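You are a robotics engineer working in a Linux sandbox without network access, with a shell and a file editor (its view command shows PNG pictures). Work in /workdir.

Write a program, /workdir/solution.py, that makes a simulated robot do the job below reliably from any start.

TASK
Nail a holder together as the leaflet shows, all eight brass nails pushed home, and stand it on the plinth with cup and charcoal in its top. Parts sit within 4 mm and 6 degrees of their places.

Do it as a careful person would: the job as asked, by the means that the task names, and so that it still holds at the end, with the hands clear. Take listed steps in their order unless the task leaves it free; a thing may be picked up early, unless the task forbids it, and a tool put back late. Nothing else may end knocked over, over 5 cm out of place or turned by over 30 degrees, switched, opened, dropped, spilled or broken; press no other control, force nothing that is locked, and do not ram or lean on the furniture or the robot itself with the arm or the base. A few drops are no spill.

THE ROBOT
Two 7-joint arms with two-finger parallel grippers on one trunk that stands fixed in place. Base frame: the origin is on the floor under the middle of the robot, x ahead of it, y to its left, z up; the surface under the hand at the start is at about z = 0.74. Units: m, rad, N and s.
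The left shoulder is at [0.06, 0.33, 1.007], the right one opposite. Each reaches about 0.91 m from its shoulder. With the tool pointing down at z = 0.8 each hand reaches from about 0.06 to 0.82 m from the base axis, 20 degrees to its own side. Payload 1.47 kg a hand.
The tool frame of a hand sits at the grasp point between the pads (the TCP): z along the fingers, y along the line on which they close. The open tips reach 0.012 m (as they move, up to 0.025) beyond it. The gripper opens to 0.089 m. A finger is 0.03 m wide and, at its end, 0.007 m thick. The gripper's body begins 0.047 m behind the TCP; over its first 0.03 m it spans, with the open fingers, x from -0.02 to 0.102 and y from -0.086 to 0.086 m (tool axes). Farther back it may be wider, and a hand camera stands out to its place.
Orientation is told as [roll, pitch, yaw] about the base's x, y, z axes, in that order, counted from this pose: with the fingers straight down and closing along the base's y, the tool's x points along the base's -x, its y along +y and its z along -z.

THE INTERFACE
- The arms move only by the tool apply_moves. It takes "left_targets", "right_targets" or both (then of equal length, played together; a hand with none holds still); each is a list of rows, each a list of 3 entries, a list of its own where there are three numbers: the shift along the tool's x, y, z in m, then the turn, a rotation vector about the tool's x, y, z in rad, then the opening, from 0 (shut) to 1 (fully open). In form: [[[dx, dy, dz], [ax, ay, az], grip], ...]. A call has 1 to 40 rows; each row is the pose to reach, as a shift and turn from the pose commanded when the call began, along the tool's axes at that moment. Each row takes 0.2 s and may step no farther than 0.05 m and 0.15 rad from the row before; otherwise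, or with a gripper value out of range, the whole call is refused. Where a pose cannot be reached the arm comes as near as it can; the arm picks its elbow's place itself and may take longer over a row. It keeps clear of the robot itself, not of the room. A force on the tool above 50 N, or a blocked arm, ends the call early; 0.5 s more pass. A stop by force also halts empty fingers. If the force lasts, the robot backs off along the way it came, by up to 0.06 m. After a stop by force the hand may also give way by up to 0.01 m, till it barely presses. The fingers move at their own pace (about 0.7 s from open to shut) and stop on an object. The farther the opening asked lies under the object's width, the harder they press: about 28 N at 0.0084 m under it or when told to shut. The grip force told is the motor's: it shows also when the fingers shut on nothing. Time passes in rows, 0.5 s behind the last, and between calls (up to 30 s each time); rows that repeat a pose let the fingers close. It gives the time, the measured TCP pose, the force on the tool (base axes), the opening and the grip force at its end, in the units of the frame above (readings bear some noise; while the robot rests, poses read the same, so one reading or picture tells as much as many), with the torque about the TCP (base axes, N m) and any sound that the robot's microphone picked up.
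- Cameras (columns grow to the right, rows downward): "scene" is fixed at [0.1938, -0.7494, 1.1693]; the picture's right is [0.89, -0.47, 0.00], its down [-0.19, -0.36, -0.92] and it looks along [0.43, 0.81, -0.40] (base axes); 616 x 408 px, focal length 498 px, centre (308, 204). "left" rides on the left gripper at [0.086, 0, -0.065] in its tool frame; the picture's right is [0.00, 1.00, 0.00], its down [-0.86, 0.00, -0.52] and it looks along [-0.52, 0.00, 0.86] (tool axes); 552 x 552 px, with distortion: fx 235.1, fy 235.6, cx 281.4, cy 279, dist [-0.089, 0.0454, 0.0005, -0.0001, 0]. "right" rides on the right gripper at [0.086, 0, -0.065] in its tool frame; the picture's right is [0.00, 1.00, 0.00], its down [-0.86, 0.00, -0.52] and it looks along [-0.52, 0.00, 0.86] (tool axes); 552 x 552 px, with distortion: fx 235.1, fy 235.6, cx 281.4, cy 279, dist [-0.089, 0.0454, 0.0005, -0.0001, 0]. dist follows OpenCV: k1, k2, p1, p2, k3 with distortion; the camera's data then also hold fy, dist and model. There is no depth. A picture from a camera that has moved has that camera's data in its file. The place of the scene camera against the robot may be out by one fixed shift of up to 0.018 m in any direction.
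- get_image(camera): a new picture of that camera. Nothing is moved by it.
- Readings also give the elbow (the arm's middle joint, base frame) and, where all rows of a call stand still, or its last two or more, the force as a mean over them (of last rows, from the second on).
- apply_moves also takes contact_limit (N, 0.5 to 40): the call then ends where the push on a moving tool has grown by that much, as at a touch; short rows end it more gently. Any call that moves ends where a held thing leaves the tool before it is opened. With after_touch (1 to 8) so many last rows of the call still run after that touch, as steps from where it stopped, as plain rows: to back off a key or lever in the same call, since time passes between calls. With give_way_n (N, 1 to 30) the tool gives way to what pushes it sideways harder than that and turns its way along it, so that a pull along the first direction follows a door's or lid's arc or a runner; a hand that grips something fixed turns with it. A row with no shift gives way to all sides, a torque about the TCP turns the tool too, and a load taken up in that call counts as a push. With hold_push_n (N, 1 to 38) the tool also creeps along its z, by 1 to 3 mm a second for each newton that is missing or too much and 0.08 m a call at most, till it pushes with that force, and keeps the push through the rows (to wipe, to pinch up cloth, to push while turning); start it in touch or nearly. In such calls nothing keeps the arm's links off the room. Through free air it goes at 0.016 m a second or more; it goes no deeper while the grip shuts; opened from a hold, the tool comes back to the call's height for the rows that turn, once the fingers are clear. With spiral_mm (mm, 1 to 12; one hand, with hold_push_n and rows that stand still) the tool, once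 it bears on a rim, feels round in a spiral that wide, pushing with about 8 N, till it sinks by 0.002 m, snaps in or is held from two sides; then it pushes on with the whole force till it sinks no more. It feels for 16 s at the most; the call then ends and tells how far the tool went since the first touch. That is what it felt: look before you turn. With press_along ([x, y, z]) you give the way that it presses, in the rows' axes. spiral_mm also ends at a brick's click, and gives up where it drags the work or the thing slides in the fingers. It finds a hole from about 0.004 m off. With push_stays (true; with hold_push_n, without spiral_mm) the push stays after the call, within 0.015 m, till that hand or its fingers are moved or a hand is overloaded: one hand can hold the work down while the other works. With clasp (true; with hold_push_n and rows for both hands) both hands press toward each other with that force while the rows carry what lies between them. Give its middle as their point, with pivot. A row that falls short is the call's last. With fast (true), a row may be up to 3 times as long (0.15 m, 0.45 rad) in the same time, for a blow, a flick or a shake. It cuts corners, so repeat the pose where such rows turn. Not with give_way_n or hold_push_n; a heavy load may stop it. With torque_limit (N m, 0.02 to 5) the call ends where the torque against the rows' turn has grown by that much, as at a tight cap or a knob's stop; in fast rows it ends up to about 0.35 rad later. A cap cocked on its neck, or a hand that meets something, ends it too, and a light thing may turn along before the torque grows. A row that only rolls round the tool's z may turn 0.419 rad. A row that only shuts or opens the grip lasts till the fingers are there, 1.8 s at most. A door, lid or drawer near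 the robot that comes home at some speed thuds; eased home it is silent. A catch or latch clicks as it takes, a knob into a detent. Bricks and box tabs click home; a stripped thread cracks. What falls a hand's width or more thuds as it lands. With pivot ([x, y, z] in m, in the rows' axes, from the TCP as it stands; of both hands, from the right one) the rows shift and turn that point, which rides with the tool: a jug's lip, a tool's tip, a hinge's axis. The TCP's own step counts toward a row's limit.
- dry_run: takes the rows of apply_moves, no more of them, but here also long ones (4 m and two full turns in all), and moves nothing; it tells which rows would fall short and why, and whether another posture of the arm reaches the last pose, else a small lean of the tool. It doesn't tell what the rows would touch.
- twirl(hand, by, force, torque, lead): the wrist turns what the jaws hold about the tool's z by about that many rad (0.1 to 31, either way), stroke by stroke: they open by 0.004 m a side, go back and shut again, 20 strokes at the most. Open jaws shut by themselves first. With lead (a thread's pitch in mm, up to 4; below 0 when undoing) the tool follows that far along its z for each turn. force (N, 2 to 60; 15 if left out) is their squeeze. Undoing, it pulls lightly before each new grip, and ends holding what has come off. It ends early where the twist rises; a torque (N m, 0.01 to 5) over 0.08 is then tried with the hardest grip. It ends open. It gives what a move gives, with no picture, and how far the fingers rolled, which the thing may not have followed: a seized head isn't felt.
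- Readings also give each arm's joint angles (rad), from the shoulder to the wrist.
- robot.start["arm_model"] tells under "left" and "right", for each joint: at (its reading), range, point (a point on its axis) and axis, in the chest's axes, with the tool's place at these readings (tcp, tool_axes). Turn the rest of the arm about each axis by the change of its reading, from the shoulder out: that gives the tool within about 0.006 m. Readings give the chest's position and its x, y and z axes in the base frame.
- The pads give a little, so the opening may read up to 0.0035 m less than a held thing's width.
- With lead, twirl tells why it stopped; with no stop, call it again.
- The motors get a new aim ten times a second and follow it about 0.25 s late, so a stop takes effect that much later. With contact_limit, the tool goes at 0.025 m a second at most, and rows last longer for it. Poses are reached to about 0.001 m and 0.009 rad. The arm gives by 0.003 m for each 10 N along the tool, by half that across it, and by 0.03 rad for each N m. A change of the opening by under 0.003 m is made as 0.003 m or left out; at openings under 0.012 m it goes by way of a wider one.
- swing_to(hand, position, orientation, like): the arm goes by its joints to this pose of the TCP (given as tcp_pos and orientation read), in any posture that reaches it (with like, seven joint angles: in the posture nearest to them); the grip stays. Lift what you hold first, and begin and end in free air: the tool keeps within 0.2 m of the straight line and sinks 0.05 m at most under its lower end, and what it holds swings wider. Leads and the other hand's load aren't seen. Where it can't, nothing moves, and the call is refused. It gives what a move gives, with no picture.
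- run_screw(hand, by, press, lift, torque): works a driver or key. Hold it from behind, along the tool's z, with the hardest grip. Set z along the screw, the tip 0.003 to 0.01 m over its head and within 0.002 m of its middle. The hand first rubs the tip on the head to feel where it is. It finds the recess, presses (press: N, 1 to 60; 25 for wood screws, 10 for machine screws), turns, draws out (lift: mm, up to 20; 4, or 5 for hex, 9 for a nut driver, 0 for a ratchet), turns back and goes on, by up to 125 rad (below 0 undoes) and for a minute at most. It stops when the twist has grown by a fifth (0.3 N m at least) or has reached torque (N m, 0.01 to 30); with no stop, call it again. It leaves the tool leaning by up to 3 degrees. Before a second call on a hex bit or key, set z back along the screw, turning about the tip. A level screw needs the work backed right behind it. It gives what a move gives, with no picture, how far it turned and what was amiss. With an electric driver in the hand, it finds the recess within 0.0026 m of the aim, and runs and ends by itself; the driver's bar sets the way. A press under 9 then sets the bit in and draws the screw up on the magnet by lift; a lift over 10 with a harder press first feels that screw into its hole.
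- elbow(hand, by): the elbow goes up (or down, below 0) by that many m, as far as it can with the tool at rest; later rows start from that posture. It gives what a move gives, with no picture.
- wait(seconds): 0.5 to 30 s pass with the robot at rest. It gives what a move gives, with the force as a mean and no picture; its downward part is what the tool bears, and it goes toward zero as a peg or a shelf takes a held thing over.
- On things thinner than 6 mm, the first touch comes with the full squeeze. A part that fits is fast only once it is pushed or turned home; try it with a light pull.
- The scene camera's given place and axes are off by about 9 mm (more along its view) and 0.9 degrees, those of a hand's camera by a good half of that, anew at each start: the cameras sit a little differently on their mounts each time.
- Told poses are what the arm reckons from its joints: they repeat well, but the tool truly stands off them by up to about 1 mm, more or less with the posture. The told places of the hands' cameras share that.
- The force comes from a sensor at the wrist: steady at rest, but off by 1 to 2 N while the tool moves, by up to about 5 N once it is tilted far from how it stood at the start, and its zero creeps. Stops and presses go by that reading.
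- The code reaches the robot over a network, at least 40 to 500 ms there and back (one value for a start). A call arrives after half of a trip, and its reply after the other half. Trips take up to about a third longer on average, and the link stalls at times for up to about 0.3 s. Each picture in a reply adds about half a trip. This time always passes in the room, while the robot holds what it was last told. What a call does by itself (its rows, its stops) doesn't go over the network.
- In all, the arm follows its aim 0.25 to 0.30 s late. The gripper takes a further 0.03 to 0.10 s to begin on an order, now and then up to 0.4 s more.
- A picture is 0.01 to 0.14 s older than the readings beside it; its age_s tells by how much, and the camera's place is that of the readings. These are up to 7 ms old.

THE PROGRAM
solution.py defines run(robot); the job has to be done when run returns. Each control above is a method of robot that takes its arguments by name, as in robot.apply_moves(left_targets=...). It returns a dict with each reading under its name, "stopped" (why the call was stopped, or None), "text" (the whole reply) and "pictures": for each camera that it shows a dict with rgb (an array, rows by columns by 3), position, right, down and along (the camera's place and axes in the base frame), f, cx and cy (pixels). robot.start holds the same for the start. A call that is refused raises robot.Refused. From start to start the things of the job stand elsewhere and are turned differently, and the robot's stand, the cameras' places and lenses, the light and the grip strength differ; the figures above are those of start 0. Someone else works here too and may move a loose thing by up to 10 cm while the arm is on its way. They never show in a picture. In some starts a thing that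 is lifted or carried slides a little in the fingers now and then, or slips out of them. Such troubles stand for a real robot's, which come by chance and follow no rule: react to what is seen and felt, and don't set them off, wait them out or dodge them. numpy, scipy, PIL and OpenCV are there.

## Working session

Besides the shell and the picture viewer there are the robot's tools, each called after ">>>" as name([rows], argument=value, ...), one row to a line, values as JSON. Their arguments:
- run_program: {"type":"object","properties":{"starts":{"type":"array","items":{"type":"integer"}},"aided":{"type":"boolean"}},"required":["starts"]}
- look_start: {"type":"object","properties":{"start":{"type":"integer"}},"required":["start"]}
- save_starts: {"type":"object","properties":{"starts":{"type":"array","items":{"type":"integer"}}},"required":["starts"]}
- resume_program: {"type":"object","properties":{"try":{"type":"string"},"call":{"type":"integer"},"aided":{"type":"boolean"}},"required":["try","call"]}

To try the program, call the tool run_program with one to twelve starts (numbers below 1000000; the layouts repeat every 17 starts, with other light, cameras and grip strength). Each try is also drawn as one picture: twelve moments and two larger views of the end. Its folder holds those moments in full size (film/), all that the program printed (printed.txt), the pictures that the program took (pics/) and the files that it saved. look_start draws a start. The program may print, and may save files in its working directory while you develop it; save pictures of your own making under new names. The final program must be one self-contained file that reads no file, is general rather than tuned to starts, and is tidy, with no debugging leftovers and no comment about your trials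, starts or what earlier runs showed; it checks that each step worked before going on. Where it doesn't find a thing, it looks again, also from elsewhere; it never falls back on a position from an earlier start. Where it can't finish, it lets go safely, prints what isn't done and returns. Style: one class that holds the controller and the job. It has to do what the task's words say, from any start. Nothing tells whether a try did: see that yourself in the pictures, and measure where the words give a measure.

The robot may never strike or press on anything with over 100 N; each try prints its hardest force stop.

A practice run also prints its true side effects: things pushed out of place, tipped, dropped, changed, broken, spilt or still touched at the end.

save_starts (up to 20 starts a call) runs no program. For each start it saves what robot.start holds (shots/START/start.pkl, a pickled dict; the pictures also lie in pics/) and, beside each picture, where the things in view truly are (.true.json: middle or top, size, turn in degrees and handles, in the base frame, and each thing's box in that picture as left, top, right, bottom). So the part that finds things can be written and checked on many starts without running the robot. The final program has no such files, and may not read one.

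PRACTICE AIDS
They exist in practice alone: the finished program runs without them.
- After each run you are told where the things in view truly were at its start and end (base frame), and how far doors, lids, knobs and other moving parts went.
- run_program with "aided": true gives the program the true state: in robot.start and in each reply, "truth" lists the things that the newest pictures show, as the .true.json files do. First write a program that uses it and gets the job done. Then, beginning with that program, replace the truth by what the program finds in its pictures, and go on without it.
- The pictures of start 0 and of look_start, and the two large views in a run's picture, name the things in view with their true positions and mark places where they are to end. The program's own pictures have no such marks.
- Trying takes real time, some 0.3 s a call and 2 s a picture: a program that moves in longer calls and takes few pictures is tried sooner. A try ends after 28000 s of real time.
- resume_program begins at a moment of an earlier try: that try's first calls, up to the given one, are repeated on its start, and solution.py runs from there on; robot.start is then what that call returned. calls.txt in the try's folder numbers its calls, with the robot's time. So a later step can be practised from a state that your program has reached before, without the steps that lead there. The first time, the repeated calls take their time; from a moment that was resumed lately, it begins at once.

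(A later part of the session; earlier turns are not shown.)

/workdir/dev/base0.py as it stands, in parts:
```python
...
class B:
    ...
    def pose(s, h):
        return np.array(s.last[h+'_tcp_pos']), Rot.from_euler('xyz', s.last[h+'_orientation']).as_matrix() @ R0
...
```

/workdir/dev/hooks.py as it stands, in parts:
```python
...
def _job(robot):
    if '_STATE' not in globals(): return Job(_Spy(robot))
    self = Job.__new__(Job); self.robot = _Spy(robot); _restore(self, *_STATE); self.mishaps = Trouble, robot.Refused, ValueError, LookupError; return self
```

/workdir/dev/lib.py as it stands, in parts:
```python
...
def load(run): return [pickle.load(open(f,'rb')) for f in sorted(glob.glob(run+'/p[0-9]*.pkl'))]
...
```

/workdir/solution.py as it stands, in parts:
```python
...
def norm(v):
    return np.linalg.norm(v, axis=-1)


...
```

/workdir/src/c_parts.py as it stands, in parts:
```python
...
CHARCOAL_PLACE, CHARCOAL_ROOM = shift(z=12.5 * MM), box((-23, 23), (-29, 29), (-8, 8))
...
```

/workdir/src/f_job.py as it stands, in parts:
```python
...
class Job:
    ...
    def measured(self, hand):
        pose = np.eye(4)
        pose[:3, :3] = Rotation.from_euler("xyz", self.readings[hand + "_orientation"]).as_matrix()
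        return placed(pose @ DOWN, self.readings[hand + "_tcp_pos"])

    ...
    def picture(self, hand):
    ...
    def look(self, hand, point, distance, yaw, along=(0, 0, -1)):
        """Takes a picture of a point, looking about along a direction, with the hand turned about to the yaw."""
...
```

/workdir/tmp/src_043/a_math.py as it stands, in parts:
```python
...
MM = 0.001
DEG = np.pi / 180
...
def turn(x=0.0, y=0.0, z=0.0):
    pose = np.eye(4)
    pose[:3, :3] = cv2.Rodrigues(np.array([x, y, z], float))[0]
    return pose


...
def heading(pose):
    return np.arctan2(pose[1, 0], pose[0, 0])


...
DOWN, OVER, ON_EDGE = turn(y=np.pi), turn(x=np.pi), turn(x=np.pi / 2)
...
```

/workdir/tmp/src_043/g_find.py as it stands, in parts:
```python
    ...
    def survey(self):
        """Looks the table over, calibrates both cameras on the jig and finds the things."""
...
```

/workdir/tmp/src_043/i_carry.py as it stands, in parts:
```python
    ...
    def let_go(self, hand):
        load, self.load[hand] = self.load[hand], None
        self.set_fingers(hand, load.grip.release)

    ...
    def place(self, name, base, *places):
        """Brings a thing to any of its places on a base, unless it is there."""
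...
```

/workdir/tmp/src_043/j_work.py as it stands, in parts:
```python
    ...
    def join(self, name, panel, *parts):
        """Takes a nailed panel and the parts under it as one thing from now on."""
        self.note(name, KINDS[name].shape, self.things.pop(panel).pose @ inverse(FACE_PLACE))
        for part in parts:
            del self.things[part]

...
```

>>> run_program(starts=[260,261,262,263,264,265,266,268,269,270,276,301])

```text
start 260: the program ran to its end; ended at 1750 s after 774 calls; force stops 0; side effects: none; picture: runs/046_start260/film.png
truly, at the start (base frame, m): small plinth middle [0.504, -0.115, 0.76], turned 163.0 degrees; drilled side panel middle [0.352, 0.428, 0.78], turned -81.0 degrees; drilled side panel middle [0.304, 0.421, 0.78], turned -81.0 degrees; drilled keyhole panel middle [0.474, 0.342, 0.764], turned 180.0 degrees; drilled keyhole panel middle [0.475, 0.467, 0.764], turned 180.0 degrees; tin cup middle [0.49, -0.268, 0.76], turned -102.0 degrees; charcoal tablet middle [0.566, -0.285, 0.748], turned 1.0 degrees; brass dome nail middle [0.336, -0.018, 0.744], turned 91.0 degrees; brass dome nail middle [0.281, 0.126, 0.744], turned -56.0 degrees; brass dome nail middle [0.29, -0.113, 0.744], turned 168.0 degrees; brass dome nail middle [0.288, 0.015, 0.744], turned -150.0 degrees; brass dome nail middle [0.337, -0.072, 0.744], turned 64.0 degrees; brass dome nail middle [0.355, -0.322, 0.744], turned 171.0 degrees; brass dome nail middle [0.381, -0.107, 0.744], turned 59.0 degrees; nail block middle [0.361, -0.243, 0.746], turned -90.0 degrees; leaflet middle [0.694, 0.096, 0.873], turned -92.0 degrees
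truly, at the end (base frame, m): small plinth middle [0.504, -0.115, 0.76], turned 163.0 degrees; drilled side panel middle [0.492, -0.15, 0.835], turned 73.0 degrees; drilled side panel middle [0.515, -0.077, 0.835], turned -107.0 degrees; drilled keyhole panel middle [0.473, -0.104, 0.836], turned -17.0 degrees; drilled keyhole panel middle [0.534, -0.123, 0.836], turned 163.0 degrees; tin cup middle [0.505, -0.111, 0.884], turned -17.0 degrees; charcoal tablet middle [0.505, -0.11, 0.876], turned 91.0 degrees; brass dome nail middle [0.468, -0.138, 0.785], turned -108.0 degrees; brass dome nail middle [0.488, -0.074, 0.785], turned -106.0 degrees; brass dome nail middle [0.46, -0.144, 0.885], turned 79.0 degrees; brass dome nail middle [0.485, -0.064, 0.885], turned -118.0 degrees; brass dome nail middle [0.522, -0.164, 0.885], turned 72.0 degrees; panel rest middle [0.475, 0.402, 0.75], turned -90.0 degrees; slotted block middle [0.327, 0.424, 0.754], turned -81.0 degrees; nail block middle [0.361, -0.24, 0.746], turned -90.0 degrees; leaflet middle [0.694, 0.096, 0.873], turned -92.0 degrees
Setback: the side panel 2 slipped out of the left hand.
Setback: the nail 5 slipped out of the right hand.
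Setback: the fallen nail 9 lies otherwise than it seemed.
The holder is nailed together and stands on the plinth with cup and charcoal.

start 261: the program ran to its end; ended at 1423 s after 686 calls; force stops 1, the hardest at 50 N; side effects: none; picture: runs/046_start261/film.png
truly, at the start (base frame, m): small plinth middle [0.435, -0.163, 0.76], turned -102.0 degrees; drilled side panel middle [0.301, 0.376, 0.78], turned -105.0 degrees; drilled side panel middle [0.255, 0.388, 0.78], turned -105.0 degrees; drilled keyhole panel middle [0.439, 0.306, 0.764], turned -180.0 degrees; drilled keyhole panel middle [0.438, 0.431, 0.764], turned -180.0 degrees; tin cup middle [0.443, -0.294, 0.76], turned -149.0 degrees; charcoal tablet middle [0.274, -0.036, 0.748], turned -171.0 degrees; brass dome nail middle [0.229, -0.036, 0.744], turned 139.0 degrees; brass dome nail middle [0.28, -0.381, 0.744], turned 114.0 degrees; brass dome nail middle [0.619, -0.268, 0.744], turned 135.0 degrees; brass dome nail middle [0.315, -0.332, 0.744], turned 86.0 degrees; brass dome nail middle [0.247, 0.079, 0.744], turned -152.0 degrees; brass dome nail middle [0.264, 0.039, 0.744], turned 52.0 degrees; brass dome nail middle [0.299, -0.119, 0.744], turned 6.0 degrees; brass dome nail middle [0.366, -0.433, 0.744], turned -115.0 degrees; leaflet middle [0.648, 0.046, 0.873], turned -91.0 degrees
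truly, at the end (base frame, m): small plinth middle [0.436, -0.165, 0.76], turned -104.0 degrees; drilled side panel middle [0.472, -0.175, 0.835], turned 166.0 degrees; drilled side panel middle [0.399, -0.158, 0.835], turned -14.0 degrees; drilled keyhole panel middle [0.428, -0.198, 0.836], turned 76.0 degrees; drilled keyhole panel middle [0.443, -0.135, 0.836], turned -104.0 degrees; tin cup middle [0.438, -0.167, 0.884], turned -104.0 degrees; charcoal tablet middle [0.438, -0.169, 0.876], turned 120.0 degrees; brass dome nail middle [0.387, -0.189, 0.885], turned -14.0 degrees; brass dome nail middle [0.468, -0.208, 0.885], turned -13.0 degrees; panel rest middle [0.439, 0.366, 0.75], turned -90.0 degrees; slotted block middle [0.278, 0.382, 0.754], turned -105.0 degrees; nail block middle [0.312, -0.22, 0.746], turned -90.0 degrees; leaflet middle [0.648, 0.046, 0.873], turned -91.0 degrees
Setback: the holder doesn't come to rest where it should.
The holder is nailed together and stands on the plinth with cup and charcoal.

start 262: the program ran to its end; ended at 1296 s after 658 calls; force stops 0; side effects: none; picture: runs/046_start262/film.png
truly, at the start (base frame, m): small plinth middle [0.554, -0.366, 0.76], turned 125.0 degrees; drilled side panel middle [0.335, 0.212, 0.78], turned -90.0 degrees; drilled side panel middle [0.287, 0.211, 0.78], turned -90.0 degrees; drilled keyhole panel middle [0.531, 0.297, 0.764], turned -179.0 degrees; drilled keyhole panel middle [0.529, 0.422, 0.764], turned -179.0 degrees; tin cup middle [0.31, -0.447, 0.76], turned -51.0 degrees; charcoal tablet middle [0.305, -0.149, 0.748], turned -34.0 degrees; brass dome nail middle [0.333, -0.028, 0.744], turned 120.0 degrees; brass dome nail middle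 [0.444, -0.348, 0.744], turned -159.0 degrees; brass dome nail middle [0.434, -0.407, 0.744], turned 148.0 degrees; brass dome nail middle [0.282, -0.205, 0.744], turned 149.0 degrees; brass dome nail middle [0.459, -0.247, 0.744], turned 76.0 degrees; brass dome nail middle [0.346, 0.036, 0.744], turned -70.0 degrees; brass dome nail middle [0.557, -0.265, 0.744], turned -73.0 degrees; brass dome nail middle [0.504, -0.27, 0.744], turned 52.0 degrees; leaflet middle [0.697, -0.001, 0.873], turned -90.0 degrees
truly, at the end (base frame, m): small plinth middle [0.553, -0.366, 0.76], turned 124.0 degrees; drilled side panel middle [0.584, -0.345, 0.835], turned -146.0 degrees; drilled side panel middle [0.522, -0.386, 0.835], turned 34.0 degrees; drilled keyhole panel middle [0.571, -0.392, 0.836], turned 124.0 degrees; drilled keyhole panel middle [0.535, -0.338, 0.836], turned -56.0 degrees; tin cup middle [0.554, -0.365, 0.884], turned -57.0 degrees; charcoal tablet middle [0.555, -0.365, 0.876], turned -158.0 degrees; brass dome nail middle [0.595, -0.369, 0.785], turned 33.0 degrees; brass dome nail middle [0.54, -0.406, 0.785], turned 32.0 degrees; brass dome nail middle [0.536, -0.415, 0.885], turned 34.0 degrees; brass dome nail middle [0.569, -0.315, 0.885], turned 9.0 degrees; brass dome nail middle [0.605, -0.37, 0.885], turned 34.0 degrees; panel rest middle [0.53, 0.357, 0.75], turned -89.0 degrees; slotted block middle [0.31, 0.212, 0.754], turned -89.0 degrees; nail block middle [0.362, -0.27, 0.746], turned -90.0 degrees; brass thumb nut middle [0.48, 0.65, 0.747], turned -90.0 degrees
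truly, parts that move: light switch turns from -8 (shut) to 8 (open) degrees: 8 at the start, 8 to 8 on the way, 8 at the end
The holder is nailed together and stands on the plinth with cup and charcoal.

start 263: the program ran to its end; ended at 2001 s after 868 calls; force stops 0; side effects: none; picture: runs/046_start263/film.png
truly, at the start (base frame, m): small plinth middle [0.579, -0.049, 0.76], turned 25.0 degrees; drilled side panel middle [0.454, 0.499, 0.78], turned -98.0 degrees; drilled side panel middle [0.406, 0.506, 0.78], turned -98.0 degrees; drilled keyhole panel middle [0.622, 0.491, 0.764], turned -167.0 degrees; drilled keyhole panel middle [0.595, 0.613, 0.764], turned -167.0 degrees; tin cup middle [0.48, -0.244, 0.76], turned 152.0 degrees; charcoal tablet middle [0.663, -0.2, 0.748], turned 134.0 degrees; brass dome nail middle [0.384, -0.089, 0.744], turned 168.0 degrees; brass dome nail middle [0.408, 0.142, 0.744], turned 91.0 degrees; brass dome nail middle [0.579, -0.165, 0.744], turned -121.0 degrees; brass dome nail middle [0.395, 0.179, 0.744], turned -130.0 degrees; brass dome nail middle [0.396, -0.149, 0.744], turned -124.0 degrees; brass dome nail middle [0.468, 0.156, 0.744], turned 64.0 degrees; nail block middle [0.462, -0.07, 0.746], turned -90.0 degrees; leaflet middle [0.786, 0.197, 0.873], turned -90.0 degrees
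truly, at the end (base frame, m): small plinth middle [0.58, -0.049, 0.76], turned 25.0 degrees; drilled side panel middle [0.596, -0.084, 0.835], turned 115.0 degrees; drilled side panel middle [0.564, -0.016, 0.835], turned -65.0 degrees; drilled keyhole panel middle [0.551, -0.063, 0.836], turned 25.0 degrees; drilled keyhole panel middle [0.609, -0.036, 0.836], turned -155.0 degrees; tin cup middle [0.58, -0.051, 0.884], turned -155.0 degrees; charcoal tablet middle [0.58, -0.051, 0.876], turned 13.0 degrees; brass dome nail middle [0.533, -0.026, 0.885], turned 119.0 degrees; brass dome nail middle [0.57, -0.091, 0.785], turned -65.0 degrees; brass dome nail middle [0.568, -0.101, 0.885], turned 114.0 degrees; brass dome nail middle [0.542, -0.031, 0.785], turned -67.0 degrees; slotted block middle [0.429, 0.503, 0.754], turned -98.0 degrees; nail block middle [0.462, -0.07, 0.746], turned -90.0 degrees; panel rest middle [0.609, 0.55, 0.75], turned -77.0 degrees; leaflet middle [0.786, 0.197, 0.873], turned -90.0 degrees
Setback: the nail 2 isn't where it was.
Setback: the left hand missed the nail 3.
The holder is nailed together and stands on the plinth with cup and charcoal.

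start 264: the program ran to its end; ended at 1405 s after 648 calls; force stops 0; side effects: none; picture: runs/046_start264/film.png
truly, at the start (base frame, m): small plinth middle [0.553, -0.188, 0.76], turned -77.0 degrees; drilled side panel middle [0.414, 0.326, 0.78], turned -104.0 degrees; drilled side panel middle [0.367, 0.338, 0.78], turned -104.0 degrees; drilled keyhole panel middle [0.558, 0.343, 0.764], turned 170.0 degrees; drilled keyhole panel middle [0.581, 0.466, 0.764], turned 170.0 degrees; tin cup middle [0.642, -0.362, 0.76], turned 169.0 degrees; charcoal tablet middle [0.455, -0.393, 0.748], turned 168.0 degrees; brass dome nail middle [0.387, 0.049, 0.744], turned 7.0 degrees; brass dome nail middle [0.411, -0.363, 0.744], turned 56.0 degrees; brass dome nail middle [0.351, 0.01, 0.744], turned -23.0 degrees; brass dome nail middle [0.353, -0.351, 0.744], turned 29.0 degrees; brass dome nail middle [0.342, -0.306, 0.744], turned -82.0 degrees; brass dome nail middle [0.39, -0.083, 0.744], turned -47.0 degrees; nail block middle [0.412, -0.22, 0.746], turned -90.0 degrees; leaflet middle [0.746, 0.04, 0.873], turned -90.0 degrees; slotted block middle [0.391, 0.332, 0.754], turned -104.0 degrees
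truly, at the end (base frame, m): small plinth middle [0.553, -0.188, 0.76], turned -77.0 degrees; drilled side panel middle [0.59, -0.18, 0.835], turned -170.0 degrees; drilled side panel middle [0.517, -0.197, 0.835], turned 15.0 degrees; drilled keyhole panel middle [0.56, -0.22, 0.836], turned 103.0 degrees; drilled keyhole panel middle [0.546, -0.157, 0.836], turned -77.0 degrees; tin cup middle [0.556, -0.189, 0.884], turned 102.0 degrees; charcoal tablet middle [0.556, -0.187, 0.876], turned -151.0 degrees; brass dome nail middle [0.591, -0.207, 0.785], turned 13.0 degrees; brass dome nail middle [0.601, -0.212, 0.885], turned 11.0 degrees; brass dome nail middle [0.52, -0.229, 0.885], turned 12.0 degrees; slotted block middle [0.39, 0.332, 0.754], turned -104.0 degrees; nail block middle [0.412, -0.22, 0.746], turned -90.0 degrees; panel rest middle [0.569, 0.402, 0.75], turned -100.0 degrees; leaflet middle [0.746, 0.04, 0.873], turned -90.0 degrees
truly, parts that move: light switch turns from -8 (shut) to 8 (open) degrees: 8 at the start, 8 to 8 on the way, 8 at the end
The holder is nailed together and stands on the plinth with cup and charcoal.

start 265: the program ran to its end; ended at 1242 s after 722 calls; force stops 0; side effects: none; picture: runs/046_start265/film.png
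truly, at the start (base frame, m): small plinth middle [0.576, -0.227, 0.76], turned -96.0 degrees; drilled side panel middle [0.47, 0.322, 0.78], turned -98.0 degrees; drilled side panel middle [0.423, 0.328, 0.78], turned -98.0 degrees; drilled keyhole panel middle [0.628, 0.295, 0.764], turned -169.0 degrees; drilled keyhole panel middle [0.603, 0.417, 0.764], turned -169.0 degrees; tin cup middle [0.566, -0.368, 0.76], turned -112.0 degrees; charcoal tablet middle [0.413, -0.065, 0.748], turned 28.0 degrees; brass dome nail middle [0.641, -0.38, 0.744], turned -63.0 degrees; brass dome nail middle [0.683, -0.445, 0.744], turned 176.0 degrees; brass dome nail middle [0.672, -0.254, 0.744], turned 98.0 degrees; brass dome nail middle [0.673, -0.289, 0.744], turned -168.0 degrees; brass dome nail middle [0.42, -0.01, 0.744], turned 172.0 degrees; brass dome nail middle [0.713, -0.279, 0.744], turned 76.0 degrees; slotted block middle [0.447, 0.325, 0.754], turned -98.0 degrees; nail block middle [0.462, -0.27, 0.746], turned -90.0 degrees; panel rest middle [0.616, 0.353, 0.75], turned -79.0 degrees
truly, at the end (base frame, m): small plinth middle [0.576, -0.227, 0.76], turned -96.0 degrees; drilled side panel middle [0.613, -0.231, 0.835], turned 174.0 degrees; drilled side panel middle [0.539, -0.223, 0.835], turned -6.0 degrees; drilled keyhole panel middle [0.572, -0.259, 0.836], turned 84.0 degrees; drilled keyhole panel middle [0.579, -0.195, 0.836], turned -96.0 degrees; tin cup middle [0.577, -0.227, 0.884], turned -96.0 degrees; charcoal tablet middle [0.578, -0.231, 0.876], turned 27.0 degrees; brass dome nail middle [0.531, -0.255, 0.885], turned -3.0 degrees; brass dome nail middle [0.606, -0.257, 0.785], turned -5.0 degrees; brass dome nail middle [0.613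, -0.264, 0.885], turned 68.0 degrees; slotted block middle [0.446, 0.325, 0.754], turned -98.0 degrees; nail block middle [0.462, -0.27, 0.746], turned -90.0 degrees; panel rest middle [0.616, 0.353, 0.75], turned -79.0 degrees; short slat middle [0.452, 0.66, 0.753], turned 0.0 degrees; leaflet middle [0.796, -0.01, 0.873], turned -90.0 degrees; brass thumb nut middle [0.58, 0.65, 0.747], turned -90.0 degrees
truly, parts that move: light switch turns from -8 (shut) to 8 (open) degrees: 8 at the start, 8 to 8 on the way, 8 at the end
Setback: the nail 5 isn't where it was.
The holder is nailed together and stands on the plinth with cup and charcoal.

start 266: the program ran to its end; ended at 1606 s after 786 calls; force stops 0; side effects: none; picture: runs/046_start266/film.png
truly, at the start (base frame, m): small plinth middle [0.622, -0.12, 0.76], turned -68.0 degrees; drilled side panel middle [0.455, 0.367, 0.78], turned -74.0 degrees; drilled side panel middle [0.409, 0.354, 0.78], turned -74.0 degrees; drilled keyhole panel middle [0.661, 0.369, 0.764], turned 177.0 degrees; drilled keyhole panel middle [0.667, 0.494, 0.764], turned 177.0 degrees; tin cup middle [0.764, -0.303, 0.76], turned -80.0 degrees; charcoal tablet middle [0.551, -0.22, 0.748], turned -46.0 degrees; brass dome nail middle [0.508, -0.304, 0.744], turned -155.0 degrees; brass dome nail middle [0.437, -0.298, 0.744], turned -67.0 degrees; brass dome nail middle [0.451, -0.05, 0.744], turned 160.0 degrees; brass dome nail middle [0.621, -0.334, 0.744], turned -76.0 degrees; brass dome nail middle [0.513, -0.042, 0.744], turned 134.0 degrees; brass dome nail middle [0.394, -0.017, 0.744], turned 137.0 degrees; brass dome nail middle [0.394, -0.055, 0.744], turned -99.0 degrees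; brass dome nail middle [0.668, -0.254, 0.744], turned 112.0 degrees; nail block middle [0.462, -0.17, 0.746], turned -90.0 degrees
truly, at the end (base frame, m): small plinth middle [0.622, -0.12, 0.76], turned -68.0 degrees; drilled side panel middle [0.658, -0.105, 0.835], turned -158.0 degrees; drilled side panel middle [0.589, -0.133, 0.835], turned 23.0 degrees; drilled keyhole panel middle [0.635, -0.149, 0.836], turned 112.0 degrees; drilled keyhole panel middle [0.611, -0.089, 0.836], turned -68.0 degrees; tin cup middle [0.624, -0.119, 0.884], turned -68.0 degrees; charcoal tablet middle [0.624, -0.119, 0.876], turned -30.0 degrees; brass dome nail middle [0.664, -0.131, 0.785], turned 21.0 degrees; brass dome nail middle [0.597, -0.165, 0.885], turned 21.0 degrees; brass dome nail middle [0.582, -0.107, 0.785], turned -59.0 degrees; brass dome nail middle [0.603, -0.156, 0.785], turned 24.0 degrees; brass dome nail middle [0.674, -0.134, 0.885], turned 23.0 degrees; slotted block middle [0.432, 0.361, 0.754], turned -74.0 degrees; nail block middle [0.462, -0.17, 0.746], turned -90.0 degrees; panel rest middle [0.664, 0.429, 0.75], turned -93.0 degrees; leaflet middle [0.796, 0.09, 0.873], turned -90.0 degrees
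Setback: the nail 4 isn't where it was.
Setback: the fallen nail 9 isn't to be seen in the right hand.
Setback: the fallen nail 9 isn't to be seen in the right hand.
Setback: the fallen nail 9 isn't to be seen in the right hand.
The holder is nailed together and stands on the plinth with cup and charcoal.

start 268: the program ran to its end; ended at 2248 s after 965 calls; force stops 0; side effects: none; picture: runs/046_start268/film.png
truly, at the start (base frame, m): small plinth middle [0.615, -0.002, 0.76], turned -100.0 degrees; drilled side panel middle [0.464, 0.499, 0.78], turned -87.0 degrees; drilled side panel middle [0.416, 0.496, 0.78], turned -87.0 degrees; drilled keyhole panel middle [0.59, 0.445, 0.764], turned -178.0 degrees; drilled keyhole panel middle [0.586, 0.57, 0.764], turned -178.0 degrees; tin cup middle [0.614, -0.116, 0.76], turned -180.0 degrees; charcoal tablet middle [0.764, -0.184, 0.748], turned 31.0 degrees; brass dome nail middle [0.436, 0.034, 0.744], turned -126.0 degrees; brass dome nail middle [0.41, -0.071, 0.744], turned -61.0 degrees; brass dome nail middle [0.438, 0.164, 0.744], turned 141.0 degrees; brass dome nail middle [0.514, 0.049, 0.744], turned -73.0 degrees; brass dome nail middle [0.374, -0.158, 0.744], turned 139.0 degrees; nail block middle [0.462, -0.07, 0.746], turned -90.0 degrees; slotted block middle [0.44, 0.498, 0.754], turned -87.0 degrees; leaflet middle [0.79, 0.203, 0.873], turned -89.0 degrees; panel rest middle [0.588, 0.505, 0.75], turned -88.0 degrees
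truly, at the end (base frame, m): small plinth middle [0.615, -0.002, 0.76], turned -100.0 degrees; drilled side panel middle [0.578, 0.005, 0.835], turned -10.0 degrees; drilled side panel middle [0.653, -0.008, 0.835], turned 170.0 degrees; drilled keyhole panel middle [0.621, 0.03, 0.836], turned -100.0 degrees; drilled keyhole panel middle [0.61, -0.033, 0.836], turned 80.0 degrees; tin cup middle [0.618, -0.004, 0.884], turned -99.0 degrees; charcoal tablet middle [0.618, -0.003, 0.876], turned 107.0 degrees; brass dome nail middle [0.579, 0.037, 0.885], turned -96.0 degrees; slotted block middle [0.44, 0.498, 0.754], turned -87.0 degrees; nail block middle [0.462, -0.07, 0.746], turned -90.0 degrees; panel rest middle [0.588, 0.505, 0.75], turned -88.0 degrees; leaflet middle [0.79, 0.203, 0.873], turned -89.0 degrees
truly, parts that move: light switch turns from -8 (shut) to 8 (open) degrees: 8 at the start, 8 to 8 on the way, 8 at the end
Setback: the nail 4 slipped out of the right hand.
Setback: the nail 8 slipped out of the left hand.
Setback: the fallen nail 12 slipped out of the left hand.
The holder is nailed together and stands on the plinth with cup and charcoal.

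start 269: the program ran to its end; ended at 1386 s after 750 calls; force stops 0; side effects: none; picture: runs/046_start269/film.png
truly, at the start (base frame, m): small plinth middle [0.647, -0.223, 0.76], turned -89.0 degrees; drilled side panel middle [0.527, 0.351, 0.78], turned -91.0 degrees; drilled side panel middle [0.479, 0.351, 0.78], turned -91.0 degrees; drilled keyhole panel middle [0.681, 0.275, 0.764], turned 179.0 degrees; drilled keyhole panel middle [0.684, 0.4, 0.764], turned 179.0 degrees; tin cup middle [0.651, -0.368, 0.76], turned 107.0 degrees; charcoal tablet middle [0.807, -0.391, 0.748], turned 48.0 degrees; brass dome nail middle [0.457, -0.122, 0.744], turned -79.0 degrees; brass dome nail middle [0.429, -0.405, 0.744], turned -147.0 degrees; brass dome nail middle [0.514, -0.384, 0.744], turned 12.0 degrees; brass dome nail middle [0.485, -0.05, 0.744], turned 88.0 degrees; brass dome nail middle [0.431, -0.074, 0.744], turned 157.0 degrees; brass dome nail middle [0.481, -0.443, 0.744], turned -43.0 degrees; slotted block middle [0.503, 0.351, 0.754], turned -91.0 degrees; nail block middle [0.512, -0.27, 0.746], turned -90.0 degrees; panel rest middle [0.682, 0.335, 0.75], turned -91.0 degrees
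truly, at the end (base frame, m): small plinth middle [0.676, -0.278, 0.76], turned -97.0 degrees; drilled side panel middle [0.713, -0.284, 0.835], turned 173.0 degrees; drilled side panel middle [0.639, -0.275, 0.835], turned -6.0 degrees; drilled keyhole panel middle [0.672, -0.311, 0.836], turned 83.0 degrees; drilled keyhole panel middle [0.68, -0.247, 0.836], turned -97.0 degrees; tin cup middle [0.677, -0.279, 0.884], turned 83.0 degrees; charcoal tablet middle [0.678, -0.278, 0.876], turned 122.0 degrees; brass dome nail middle [0.64, -0.302, 0.785], turned 173.0 degrees; brass dome nail middle [0.631, -0.307, 0.885], turned 162.0 degrees; brass dome nail middle [0.721, -0.252, 0.885], turned 174.0 degrees; brass dome nail middle [0.639, -0.242, 0.885], turned 172.0 degrees; brass dome nail middle [0.706, -0.309, 0.785], turned -6.0 degrees; slotted block middle [0.503, 0.351, 0.754], turned -91.0 degrees; nail block middle [0.512, -0.27, 0.746], turned -90.0 degrees; panel rest middle [0.682, 0.335, 0.75], turned -91.0 degrees; leaflet middle [0.846, -0.01, 0.873], turned -90.0 degrees
Setback: the plinth isn't where it was.
The holder is nailed together and stands on the plinth with cup and charcoal.

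start 270: the program ran to its end; ended at 1652 s after 776 calls; force stops 0; side effects: none; picture: runs/046_start270/film.png
truly, at the start (base frame, m): small plinth middle [0.648, -0.163, 0.76], turned 37.0 degrees; drilled side panel middle [0.503, 0.39, 0.78], turned -67.0 degrees; drilled side panel middle [0.459, 0.371, 0.78], turned -67.0 degrees; drilled keyhole panel middle [0.664, 0.318, 0.764], turned -173.0 degrees; drilled keyhole panel middle [0.648, 0.442, 0.764], turned -173.0 degrees; tin cup middle [0.752, -0.343, 0.76], turned 5.0 degrees; charcoal tablet middle [0.603, -0.37, 0.748], turned -173.0 degrees; brass dome nail middle [0.536, -0.424, 0.744], turned 54.0 degrees; brass dome nail middle [0.467, 0.132, 0.744], turned -37.0 degrees; brass dome nail middle [0.673, -0.248, 0.744], turned -1.0 degrees; brass dome nail middle [0.555, -0.113, 0.744], turned -53.0 degrees; brass dome nail middle [0.441, 0.059, 0.744], turned 58.0 degrees; brass dome nail middle [0.505, -0.126, 0.743], turned -172.0 degrees; brass dome nail middle [0.456, -0.345, 0.744], turned 38.0 degrees; brass dome nail middle [0.414, -0.114, 0.744], turned 107.0 degrees; nail block middle [0.506, -0.211, 0.746], turned -84.0 degrees
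truly, at the end (base frame, m): small plinth middle [0.648, -0.161, 0.76], turned 37.0 degrees; drilled side panel middle [0.67, -0.192, 0.835], turned 125.0 degrees; drilled side panel middle [0.627, -0.13, 0.835], turned -55.0 degrees; drilled keyhole panel middle [0.675, -0.143, 0.836], turned -145.0 degrees; drilled keyhole panel middle [0.623, -0.179, 0.836], turned 35.0 degrees; tin cup middle [0.651, -0.162, 0.884], turned 35.0 degrees; charcoal tablet middle [0.65, -0.163, 0.876], turned -175.0 degrees; brass dome nail middle [0.598, -0.145, 0.885], turned 124.0 degrees; brass dome nail middle [0.646, -0.214, 0.885], turned -56.0 degrees; slotted block middle [0.481, 0.381, 0.754], turned -67.0 degrees; nail block middle [0.506, -0.211, 0.746], turned -84.0 degrees; panel rest middle [0.656, 0.377, 0.75], turned -83.0 degrees
Setback: the holder doesn't come to rest where it should.
The holder is nailed together and stands on the plinth with cup and charcoal.

start 276: the program ran to its end; ended at 1435 s after 727 calls; force stops 0; side effects: none; picture: runs/046_start276/film.png
truly, at the start (base frame, m): small plinth middle [0.305, 0.037, 0.76], turned -8.0 degrees; drilled side panel middle [0.359, 0.286, 0.78], turned -99.0 degrees; drilled side panel middle [0.312, 0.294, 0.78], turned -99.0 degrees; drilled keyhole panel middle [0.498, 0.289, 0.764], turned 179.0 degrees; drilled keyhole panel middle [0.5, 0.414, 0.764], turned 179.0 degrees; tin cup middle [0.602, -0.26, 0.76], turned -100.0 degrees; charcoal tablet middle [0.302, -0.4, 0.748], turned -149.0 degrees; brass dome nail middle [0.291, -0.293, 0.744], turned -16.0 degrees; brass dome nail middle [0.439, -0.459, 0.744], turned 161.0 degrees; brass dome nail middle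 [0.47, -0.223, 0.744], turned 168.0 degrees; brass dome nail middle [0.441, -0.168, 0.744], turned -63.0 degrees; brass dome nail middle [0.441, -0.268, 0.744], turned 112.0 degrees; nail block middle [0.362, -0.27, 0.746], turned -90.0 degrees; leaflet middle [0.699, 0.044, 0.873], turned -89.0 degrees; slotted block middle [0.335, 0.29, 0.754], turned -99.0 degrees
truly, at the end (base frame, m): small plinth middle [0.305, 0.037, 0.76], turned -8.0 degrees; drilled side panel middle [0.301, 0.0, 0.835], turned 82.0 degrees; drilled side panel middle [0.311, 0.075, 0.835], turned -98.0 degrees; drilled keyhole panel middle [0.274, 0.042, 0.836], turned -8.0 degrees; drilled keyhole panel middle [0.338, 0.033, 0.836], turned 172.0 degrees; tin cup middle [0.306, 0.038, 0.884], turned -8.0 degrees; charcoal tablet middle [0.311, 0.037, 0.876], turned -130.0 degrees; slotted block middle [0.335, 0.29, 0.754], turned -99.0 degrees; nail block middle [0.362, -0.27, 0.746], turned -90.0 degrees; panel rest middle [0.499, 0.349, 0.75], turned -91.0 degrees; leaflet middle [0.699, 0.044, 0.873], turned -89.0 degrees; brass thumb nut middle [0.48, 0.65, 0.747], turned -90.0 degrees; short slat middle [0.352, 0.66, 0.753], turned 0.0 degrees; brass thumb nut middle [0.545, 0.65, 0.747], turned -90.0 degrees
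Setback: the cup isn't where it was.
The holder is nailed together and stands on the plinth with cup and charcoal.

start 301: the program ran to its end; ended at 1980 s after 997 calls; force stops 0; side effects: none; picture: runs/046_start301/film.png
truly, at the start (base frame, m): small plinth middle [0.742, -0.065, 0.76], turned 16.0 degrees; drilled side panel middle [0.61, 0.378, 0.78], turned -105.0 degrees; drilled side panel middle [0.564, 0.391, 0.78], turned -105.0 degrees; drilled keyhole panel middle [0.744, 0.429, 0.764], turned -172.0 degrees; drilled keyhole panel middle [0.727, 0.553, 0.764], turned -172.0 degrees; tin cup middle [0.9, -0.221, 0.76], turned 8.0 degrees; charcoal tablet middle [0.757, -0.245, 0.748], turned -87.0 degrees; brass dome nail middle [0.617, 0.206, 0.744], turned 39.0 degrees; brass dome nail middle [0.549, -0.018, 0.744], turned 116.0 degrees; brass dome nail middle [0.6, 0.051, 0.744], turned 69.0 degrees; brass dome nail middle [0.644, -0.006, 0.744], turned 154.0 degrees; brass dome nail middle [0.583, 0.135, 0.744], turned 27.0 degrees; brass dome nail middle [0.643, -0.239, 0.744], turned 26.0 degrees; brass dome nail middle [0.56, 0.082, 0.744], turned 174.0 degrees; nail block middle [0.612, -0.12, 0.746], turned -90.0 degrees; slotted block middle [0.587, 0.384, 0.754], turned -105.0 degrees
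truly, at the end (base frame, m): small plinth middle [0.745, -0.062, 0.76], turned 16.0 degrees; drilled side panel middle [0.754, -0.098, 0.836], turned 96.0 degrees; drilled side panel middle [0.733, -0.027, 0.835], turned -64.0 degrees; drilled keyhole panel middle [0.774, -0.053, 0.836], turned -164.0 degrees; drilled keyhole panel middle [0.712, -0.072, 0.836], turned 16.0 degrees; tin cup middle [0.743, -0.063, 0.884], turned 16.0 degrees; charcoal tablet middle [0.743, -0.063, 0.876], turned -101.0 degrees; brass dome nail middle [0.699, -0.032, 0.885], turned -27.0 degrees; brass dome nail middle [0.709, -0.038, 0.785], turned 106.0 degrees; brass dome nail middle [0.723, -0.112, 0.885], turned 56.0 degrees; brass dome nail middle [0.728, -0.102, 0.785], turned 107.0 degrees; slotted block middle [0.587, 0.384, 0.754], turned -105.0 degrees; nail block middle [0.612, -0.12, 0.746], turned -90.0 degrees; panel rest middle [0.736, 0.488, 0.75], turned -82.0 degrees
Setback: the side panel 1 doesn't come to rest where it should.
Setback: the side panel 1 doesn't come to rest where it should.
Setback: the right hand met something.
Setback: the right hand met something.
The holder is nailed together and stands on the plinth with cup and charcoal.
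```

```bash
cd /workdir && cmp solution.py tmp/final_046.py && echo "solution = final_046"; ls runs/046_start276 runs/046_start276/film; ls runs/046_start276/pics | tail -8; cat > tmp/end046.py <<'E'
import numpy as np
D={260:((504,-115),(492,-150),(515,-77),(473,-104),(534,-123),(505,-111),-17,(505,-110)),
261:((436,-165),(472,-175),(399,-158),(428,-198),(443,-135),(438,-167),-104,(438,-169)),
262:((553,-366),(584,-345),(522,-386),(571,-392),(535,-338),(554,-365),-57,(555,-365)),
263:((580,-49),(596,-84),(564,-16),(551,-63),(609,-36),(580,-51),-155,(580,-51)),
264:((553,-188),(590,-180),(517,-197),(560,-220),(546,-157),(556,-189),102,(556,-187)),
265:((576,-227),(613,-231),(539,-223),(572,-259),(579,-195),(577,-227),-96,(578,-231)),
266:((622,-120),(658,-105),(589,-133),(635,-149),(611,-89),(624,-119),-68,(624,-119)),
268:((615,-2),(578,5),(653,-8),(621,30),(610,-33),(618,-4),-99,(618,-3)),
269:((676,-278),(713,-284),(639,-275),(672,-311),(680,-247),(677,-279),83,(678,-278)),
270:((648,-161),(670,-192),(627,-130),(675,-143),(623,-179),(651,-162),35,(650,-163)),
276:((305,37),(301,0),(311,75),(274,42),(338,33),(306,38),-8,(311,37)),
301:((745,-62),(754,-98),(733,-27),(774,-53),(712,-72),(743,-63),16,(743,-63))}
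for s,(p,a,b,c,d,cup,yaw,coal) in D.items():
    h=np.mean([a,b,c,d],0); y=np.radians(yaw); R=np.array([[np.cos(y),np.sin(y)],[-np.sin(y),np.cos(y)]])
    f=lambda v:'%s %.1f'%((R@v).round(1),np.linalg.norm(v))
    print(s,'holder-plinth',f(h-p),'| cup-holder',f(cup-h),'| coal-cup',f(np.subtract(coal,cup)),'| coal-holder',f(coal-h))
E
python3 tmp/end046.py
```

```text
solution = final_046
runs/046_start276:
calls.txt
film
film.png
pics
printed.txt
solution.py

runs/046_start276/film:
00_0s.png
01_36s.png
02_103s.png
03_164s.png
04_233s.png
05_333s.png
06_466s.png
07_667s.png
08_873s.png
09_1080s.png
10_1268s.png
11_1435s.png
766_right.json
766_right.png
769_left.json
769_left.png
775_right.json
775_right.png
782_right.json
782_right.png
260 holder-plinth [-0.9  1.3] 1.6 | cup-holder [0.7 2.8] 2.9 | coal-cup [-0.3  1. ] 1.0 | coal-holder [0.4 3.8] 3.8
261 holder-plinth [ 1.6 -0.1] 1.6 | cup-holder [-0.1  2.5] 2.5 | coal-cup [1.9 0.5] 2.0 | coal-holder [1.8 3. ] 3.5
262 holder-plinth [-0.6  0.4] 0.8 | cup-holder [0.3 1. ] 1.0 | coal-cup [0.5 0.8] 1.0 | coal-holder [0.9 1.8] 2.0
263 holder-plinth [0.3 0.7] 0.8 | cup-holder [0.5 1.1] 1.2 | coal-cup [0. 0.] 0.0 | coal-holder [0.5 1.1] 1.2
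264 holder-plinth [-0.5 -0.1] 0.6 | cup-holder [-1.1 -2.6] 2.8 | coal-cup [ 2.  -0.4] 2.0 | coal-holder [ 0.9 -3. ] 3.1
265 holder-plinth [ 0.  -0.2] 0.2 | cup-holder [-0.1  1.2] 1.2 | coal-cup [3.9 1.4] 4.1 | coal-holder [3.7 2.7] 4.6
266 holder-plinth [-0.5  1.5] 1.6 | cup-holder [0.3 0.7] 0.8 | coal-cup [0. 0.] 0.0 | coal-holder [0.3 0.7] 0.8
268 holder-plinth [-0.6  0.4] 0.7 | cup-holder [2.1 2.9] 3.5 | coal-cup [-1.  -0.2] 1.0 | coal-holder [1.1 2.7] 2.9
269 holder-plinth [-1.2 -0.2] 1.2 | cup-holder [ 0.4 -1. ] 1.0 | coal-cup [ 1.1 -0.9] 1.4 | coal-holder [ 1.5 -1.8] 2.4
270 holder-plinth [ 0.6 -0.4] 0.8 | cup-holder [ 1.3 -2.1] 2.5 | coal-cup [-1.4 -0.2] 1.4 | coal-holder [-0.1 -2.4] 2.4
276 holder-plinth [0.9 0.6] 1.1 | cup-holder [-0.1  0.5] 0.5 | coal-cup [ 5.1 -0.3] 5.1 | coal-holder [5.  0.2] 5.0
301 holder-plinth [-1.8  0. ] 1.8 | cup-holder [-0.4 -0.4] 0.6 | coal-cup [0. 0.] 0.0 | coal-holder [-0.4 -0.4] 0.6
```

```bash
cd /workdir && for r in runs/043_start25[1-8] runs/043_start24[67]; do echo == $r; awk '/STEP hang the cup/{f=1} f' $r/log.txt | grep "refit\|sits\|fetch" | cut -d' ' -f3- | sed 's/\([0-9]\.[0-9]\)[0-9]*/\1/g' | cut -c1-100; done | head -75; cat runs/046_start276/pics/$(ls runs/046_start276/pics | grep json | tail -1)
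```

```text
== runs/043_start251
fetch cup right 0.0 g14 right 0.4 g14
  . pic 104 r take<fetch
refit cup 0.6 <[612.9 -114.7 738.7] [0.2 -0 0.4]> by [-0.1 2.1 -0.3] [0.0 -0.0 0.6]
refit cup 0.7 <[613.5 -3.2 928.8] [-0.4 0.8 80.1]> by [0.8 -0.1 -0.5] [-0.3 0.4 0.0]
refit holder 0.6 <[612.4 -2.8 836.1] [148.7 -89.8 112]> by [-0.0 0.8 -0.1] [0.0 -0.0 0.2]
refit holder 0.7 <[612.4 -2.7 836.3] [146.4 -89.8 114.3]> by [0.0 0.1 0.1] [0.0 -0.0 -0.0]
sits cup 0.6 <[0.4 0.4 -1.1] [-0 0.2 -0.1]>
fetch charcoal right 0.4 g3 right 2.4 g3
  . pic 107 r take<fetch
refit charcoal 0.7 <[761.8 -184.7 746.4] [0.1 -0 13.8]> by [-1.1 0.3 -1.5] [0.0 -0.0 5.8]
refit charcoal 0.8 <[611.3 -3 926.4] [-0.2 0.5 80]> by [-1.2 -0.7 0.8] [-0.2 -0.2 0.3]
refit cup 0.7 <[613.1 -4.2 861.6] [-0.2 0.4 81.9]> by [1.1 -1.9 -0.1] [-0.0 -0.0 1.3]
refit cup 0.5 <[613.2 -3.6 861.8] [-0.2 0.4 79.8]> by [0.0 0.5 0.1] [0.0 -0.0 -2.1]
sits charcoal 0.7 <[0.6 -0.4 -0.3] [0 0.1 0]>
== runs/043_start252
fetch cup right 0.0 g14 right 0.4 g14
  . pic 136 r take<fetch
refit cup 0.7 <[650.8 -368.2 738.5] [-0.2 0.1 107.4]> by [-1.1 -0.3 -0.5] [-0.0 -0.1 0.3]
refit cup 0.7 <[647.3 -223.2 927.1] [-0.5 0.1 90.9]> by [0.2 -0.0 -0.8] [-0.2 0.3 -0.1]
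refit holder 0.7 <[647.7 -224.3 835.7] [-111.9 -89.8 -157.3]> by [0.0 -0.4 0.3] [0.0 -0.0 0.1]
refit holder 0.7 <[647.5 -224.2 835.6] [-111.4 -89.8 -157.7]> by [-0.1 0.0 -0.0] [0.0 -0.0 0.1]
sits cup 0.8 <[0.2 0.5 0] [0.6 -0 -0.3]>
fetch charcoal right 0.7 g7 right 2.7 g7
  . pic 139 r take<fetch
refit charcoal 0.7 <[807.1 -390.6 746.8] [0 -0.1 -2.1]> by [-0.9 0.0 -1.1] [0.0 -0.1 -6.1]
refit charcoal 0.8 <[647.2 -224.1 927.6] [0.8 0.8 90.2]> by [-0.4 0.1 -0.2] [0.2 -0.7 0.4]
refit cup 0.7 <[649.4 -224.6 863.5] [0.2 0 91]> by [2.5 -0.5 1.2] [-0.1 -0.1 0.3]
refit cup 0.7 <[648.9 -225 861.9] [0.2 -0.1 91]> by [-0.5 -0.4 -1.6] [0.0 0.0 -0.0]
sits charcoal 0.8 <[-0.1 -0.5 -0.2] [0 0.1 -0]>
== runs/043_start253
fetch cup right 0.1 g14 right 0.4 g14
  . pic 98 r take<fetch
refit cup 0.7 <[751.9 -342.1 738.8] [0 -0.1 5.6]> by [0.3 1.7 -1.2] [0.0 -0.1 -0.0]
refit cup 0.7 <[647.4 -163.6 927.5] [0.3 0.3 37.2]> by [-0.6 0.2 -0.6] [-0.0 -0.6 0.0]
refit holder 0.6 <[647.6 -164.3 835.6] [-47.8 -89.7 84.9]> by [-0.6 -0.4 0.4] [0.0 0.0 -0.1]
refit holder 0.7 <[647.3 -164.3 835.7] [-17.4 -89.7 55]> by [-0.2 0.0 0.1] [0.1 0.1 0.4]
sits cup 0.7 <[0.5 0 0.8] [0.5 -0.5 -0.3]>
fetch charcoal right 0.0 g1 right 2.0 g1
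  . pic 101 r take<fetch
refit charcoal 0.8 <[601.9 -370.7 747.1] [0 -0.1 1.6]> by [-1.9 0.1 -1.2] [0.0 -0.1 -2.3]
refit charcoal 0.7 <[646.6 -164.5 927.5] [0 2.5 38]> by [-1.1 0.2 1.2] [-0.1 -2.6 -0.6]
refit cup 0.7 <[648.5 -165.6 864] [0.4 -0.3 38]> by [0.7 -1.7 0.7] [0.0 -0.0 0.6]
refit cup 0.8 <[648.6 -165.6 864] [0.4 -0.3 37.3]> by [0.0 0.0 -0.0] [-0.0 -0.0 -0.6]
sits charcoal 0.7 <[1.4 -0 -0.8] [0 0 0]>
== runs/043_start254
fetch cup right 0.2 g15 right 0.4 g15
  . pic 121 r take<fetch
refit cup 0.7 <[756.5 -341.6 739.3] [-0 0 154.7]> by [0.2 0.5 -0.0] [-0.0 -0.0 -0.3]
refit cup 0.8 <[571.4 -370.7 927.1] [0.8 -0.1 -100.6]> by [-0.7 0.2 0.2] [-0.1 0.5 0.0]
refit holder 0.7 <[571.2 -371.6 836] [-99.3 -89.9 178.5]> by [-0.6 -0.7 0.2] [0.0 -0.0 -0.1]
refit holder 0.7 <[571.8 -371.5 835.7] [-95.9 -89.9 175.2]> by [0.5 0.1 -0.2] [-0.0 -0.0 0.0]
sits cup 0.8 <[-0.4 0.2 0.7] [-0.7 -0.3 0.1]>
fetch charcoal right 0.0 g1 right 2.0 g1
  . pic 124 r take<fetch
refit charcoal 0.7 <[466 -74.9 746.5] [0.1 -0 133.3]> by [0.8 -0.6 -1.5] [-0.0 0.0 -6.6]
refit charcoal 0.7 <[571.4 -371.8 928.5] [0.6 1 80.1]> by [-0.5 0.1 -0.0] [0.0 -0.6 -0.7]
refit cup 0.8 <[573 -372.5 862.3] [-0.7 -0.2 -100.1]> by [0.9 -1.4 -0.7] [0.0 0.1 0.5]
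refit cup 0.7 <[572.8 -372.6 861.8] [-0.8 -0.1 -101]> by [-0.1 -0.0 -0.5] [0.0 0.0 -0.8]
sits charcoal 0.8 <[0.4 -0.1 -0.1] [-0 0 -0]>
== runs/043_start255
fetch cup right 0.0 g15 right 0.4 g15
  . pic 135 r take<fetch
refit cup 0.7 <[432.8 -8.9 739.4] [0 0 55.8]> by [0.1 -0.5 1.1] [0.0 -0.0 0.2]
refit cup 0.7 <[573.9 -142.4 927.4] [-0 0.3 33.9]> by [-1.2 0.0 -0.6] [-0.0 -0.2 0.0]
refit holder 0.7 <[573.2 -142.5 836.2] [31.6 -89.8 2.2]> by [-0.6 -1.3 0.6] [0.0 0.0 0.0]
refit holder 0.7 <[573.4 -142.3 836.2] [39.1 -89.8 -5.4]> by [0.2 0.2 -0.0] [0.0 0.0 -0.0]
sits cup 0.7 <[-0.3 0.5 0.4] [-0.4 0.3 0.1]>
fetch charcoal right 0.1 g1 right 2.0 g1
  . pic 138 r take<fetch
refit charcoal 0.8 <[485.4 -309.4 746] [-0.1 -0.2 58.6]> by [-0.6 -0.4 -0.9] [0.0 -0.1 2.6]
refit charcoal 0.7 <[572.4 -142.3 929.4] [-0.2 -0.6 34.4]> by [-0.6 0.0 -0.2] [0.1 1.0 -0.8]
refit cup 0.7 <[572.7 -143 864.3] [-0.2 0.4 34.5]> by [-0.2 -0.9 1.0] [0.0 0.0 0.6]
refit cup 0.7 <[572.8 -142.7 865] [-0.2 0.5 34]> by [0.0 0.2 0.6] [0.0 0.1 -0.4]
sits charcoal 0.5 <[1.1 -0.4 -0.8] [0 0 -0]>
{"position": [0.4133, 0.0238, 1.0103], "right": [-0.1317, -0.991, 0.0204], "down": [-0.6955, 0.1071, 0.7105], "along": [-0.7063, 0.0794, -0.7034], "f": 235.1, "cx": 281.4, "cy": 279.0, "fy": 235.6, "dist": [-0.089, 0.0454, 0.0005, -0.0001, 0], "model": "radial", "age_s": 0.016}
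```

```bash
cd /workdir && cp -r src tmp/src_046 && python3 -c "
import json,glob
f=sorted(glob.glob('/workdir/shots/4/**/*.true.json',recursive=True))[0]; d=json.load(open(f)); print(f,str(d)[:500])"; cat > dev/x_coal.py <<'E'
def run(robot):
    self=_job(robot); out=[]
    def true(name):
        c=[t['centre'] for t in self.robot.truth or [] if t['name']=={'cup':'tin cup','charcoal':'charcoal tablet'}[name]]
        return np.array(c[0])-(0,0,0.02*(name=='cup')) if c else np.full(3,np.nan)
    def flat(hand): 
        y=self.measured(hand)[:3,1]; return turn(z=np.arctan2(y[1],y[0])+np.pi/2)[:3,:3]
    refit=self.refit
    def spy(item,views,spread,frame=None):
        ok=refit(item,views,spread,frame)
        if item.name in('cup','charcoal'): out.append('%s%s %s'%(item.name[:4],'' if item.name in self.things else '(held)',((item.pose[:3,3]-true(item.name))@flat(views[0].hand)/MM).round(1)))
        return ok
    self.refit=spy; let_go=self.let_go
    def rel(tag,hand):
        self.picture(hand); out.append('%s %s'%(tag,((true('charcoal')-true('cup'))@flat(hand)/MM).round(1)))
    def spy2(hand):
        out.append('lean %.0f'%(np.arcsin(self.measured(hand)[2,0])/DEG)); rel('BEFORE',hand); let_go(hand); rel('OPEN',hand); self.last=hand
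    self.let_go=spy2
    try:
        self.survey()
        self.place('charcoal','cup',CHARCOAL_PLACE,CHARCOAL_PLACE@turn(z=np.pi))
        self.look(self.last,self.things['charcoal'].pose[:3,3],0.2,heading(self.aim[self.last]@DOWN)); rel('END',self.last)
    except Exception: print(_tb.format_exc()[-200:])
    print(' | '.join(out).replace('  ',' '))
E
python3 dev/build.py dev/x_coal.py
```

```text
/workdir/shots/4/pics/000_left.true.json {'time_s': 0.0, 'things': [{'name': 'small plinth', 'centre': [0.305, 0.037, 0.76], 'size': [0.092, 0.092, 0.041], 'yaw': -8.0, 'tilt': 0, 'foot_top_z': [0.74, 0.781], 'box': [192, 7, 282, 131]}, {'name': 'drilled side panel', 'centre': [0.359, 0.286, 0.78], 'size': [0.152, 0.066, 0.008], 'yaw': -99.0, 'tilt': 90, 'foot_top_z': [0.743, 0.818], 'box': [379, 109, 544, 146]}, {'name': 'drilled side panel', 'centre': [0.312, 0.294, 0.78], 'size': [0.152, 0.066, 0.008], 'yaw': -99.0, 'tilt': 90, 'foo
built 2446
unused: []
unknown attrs: ['last']
```

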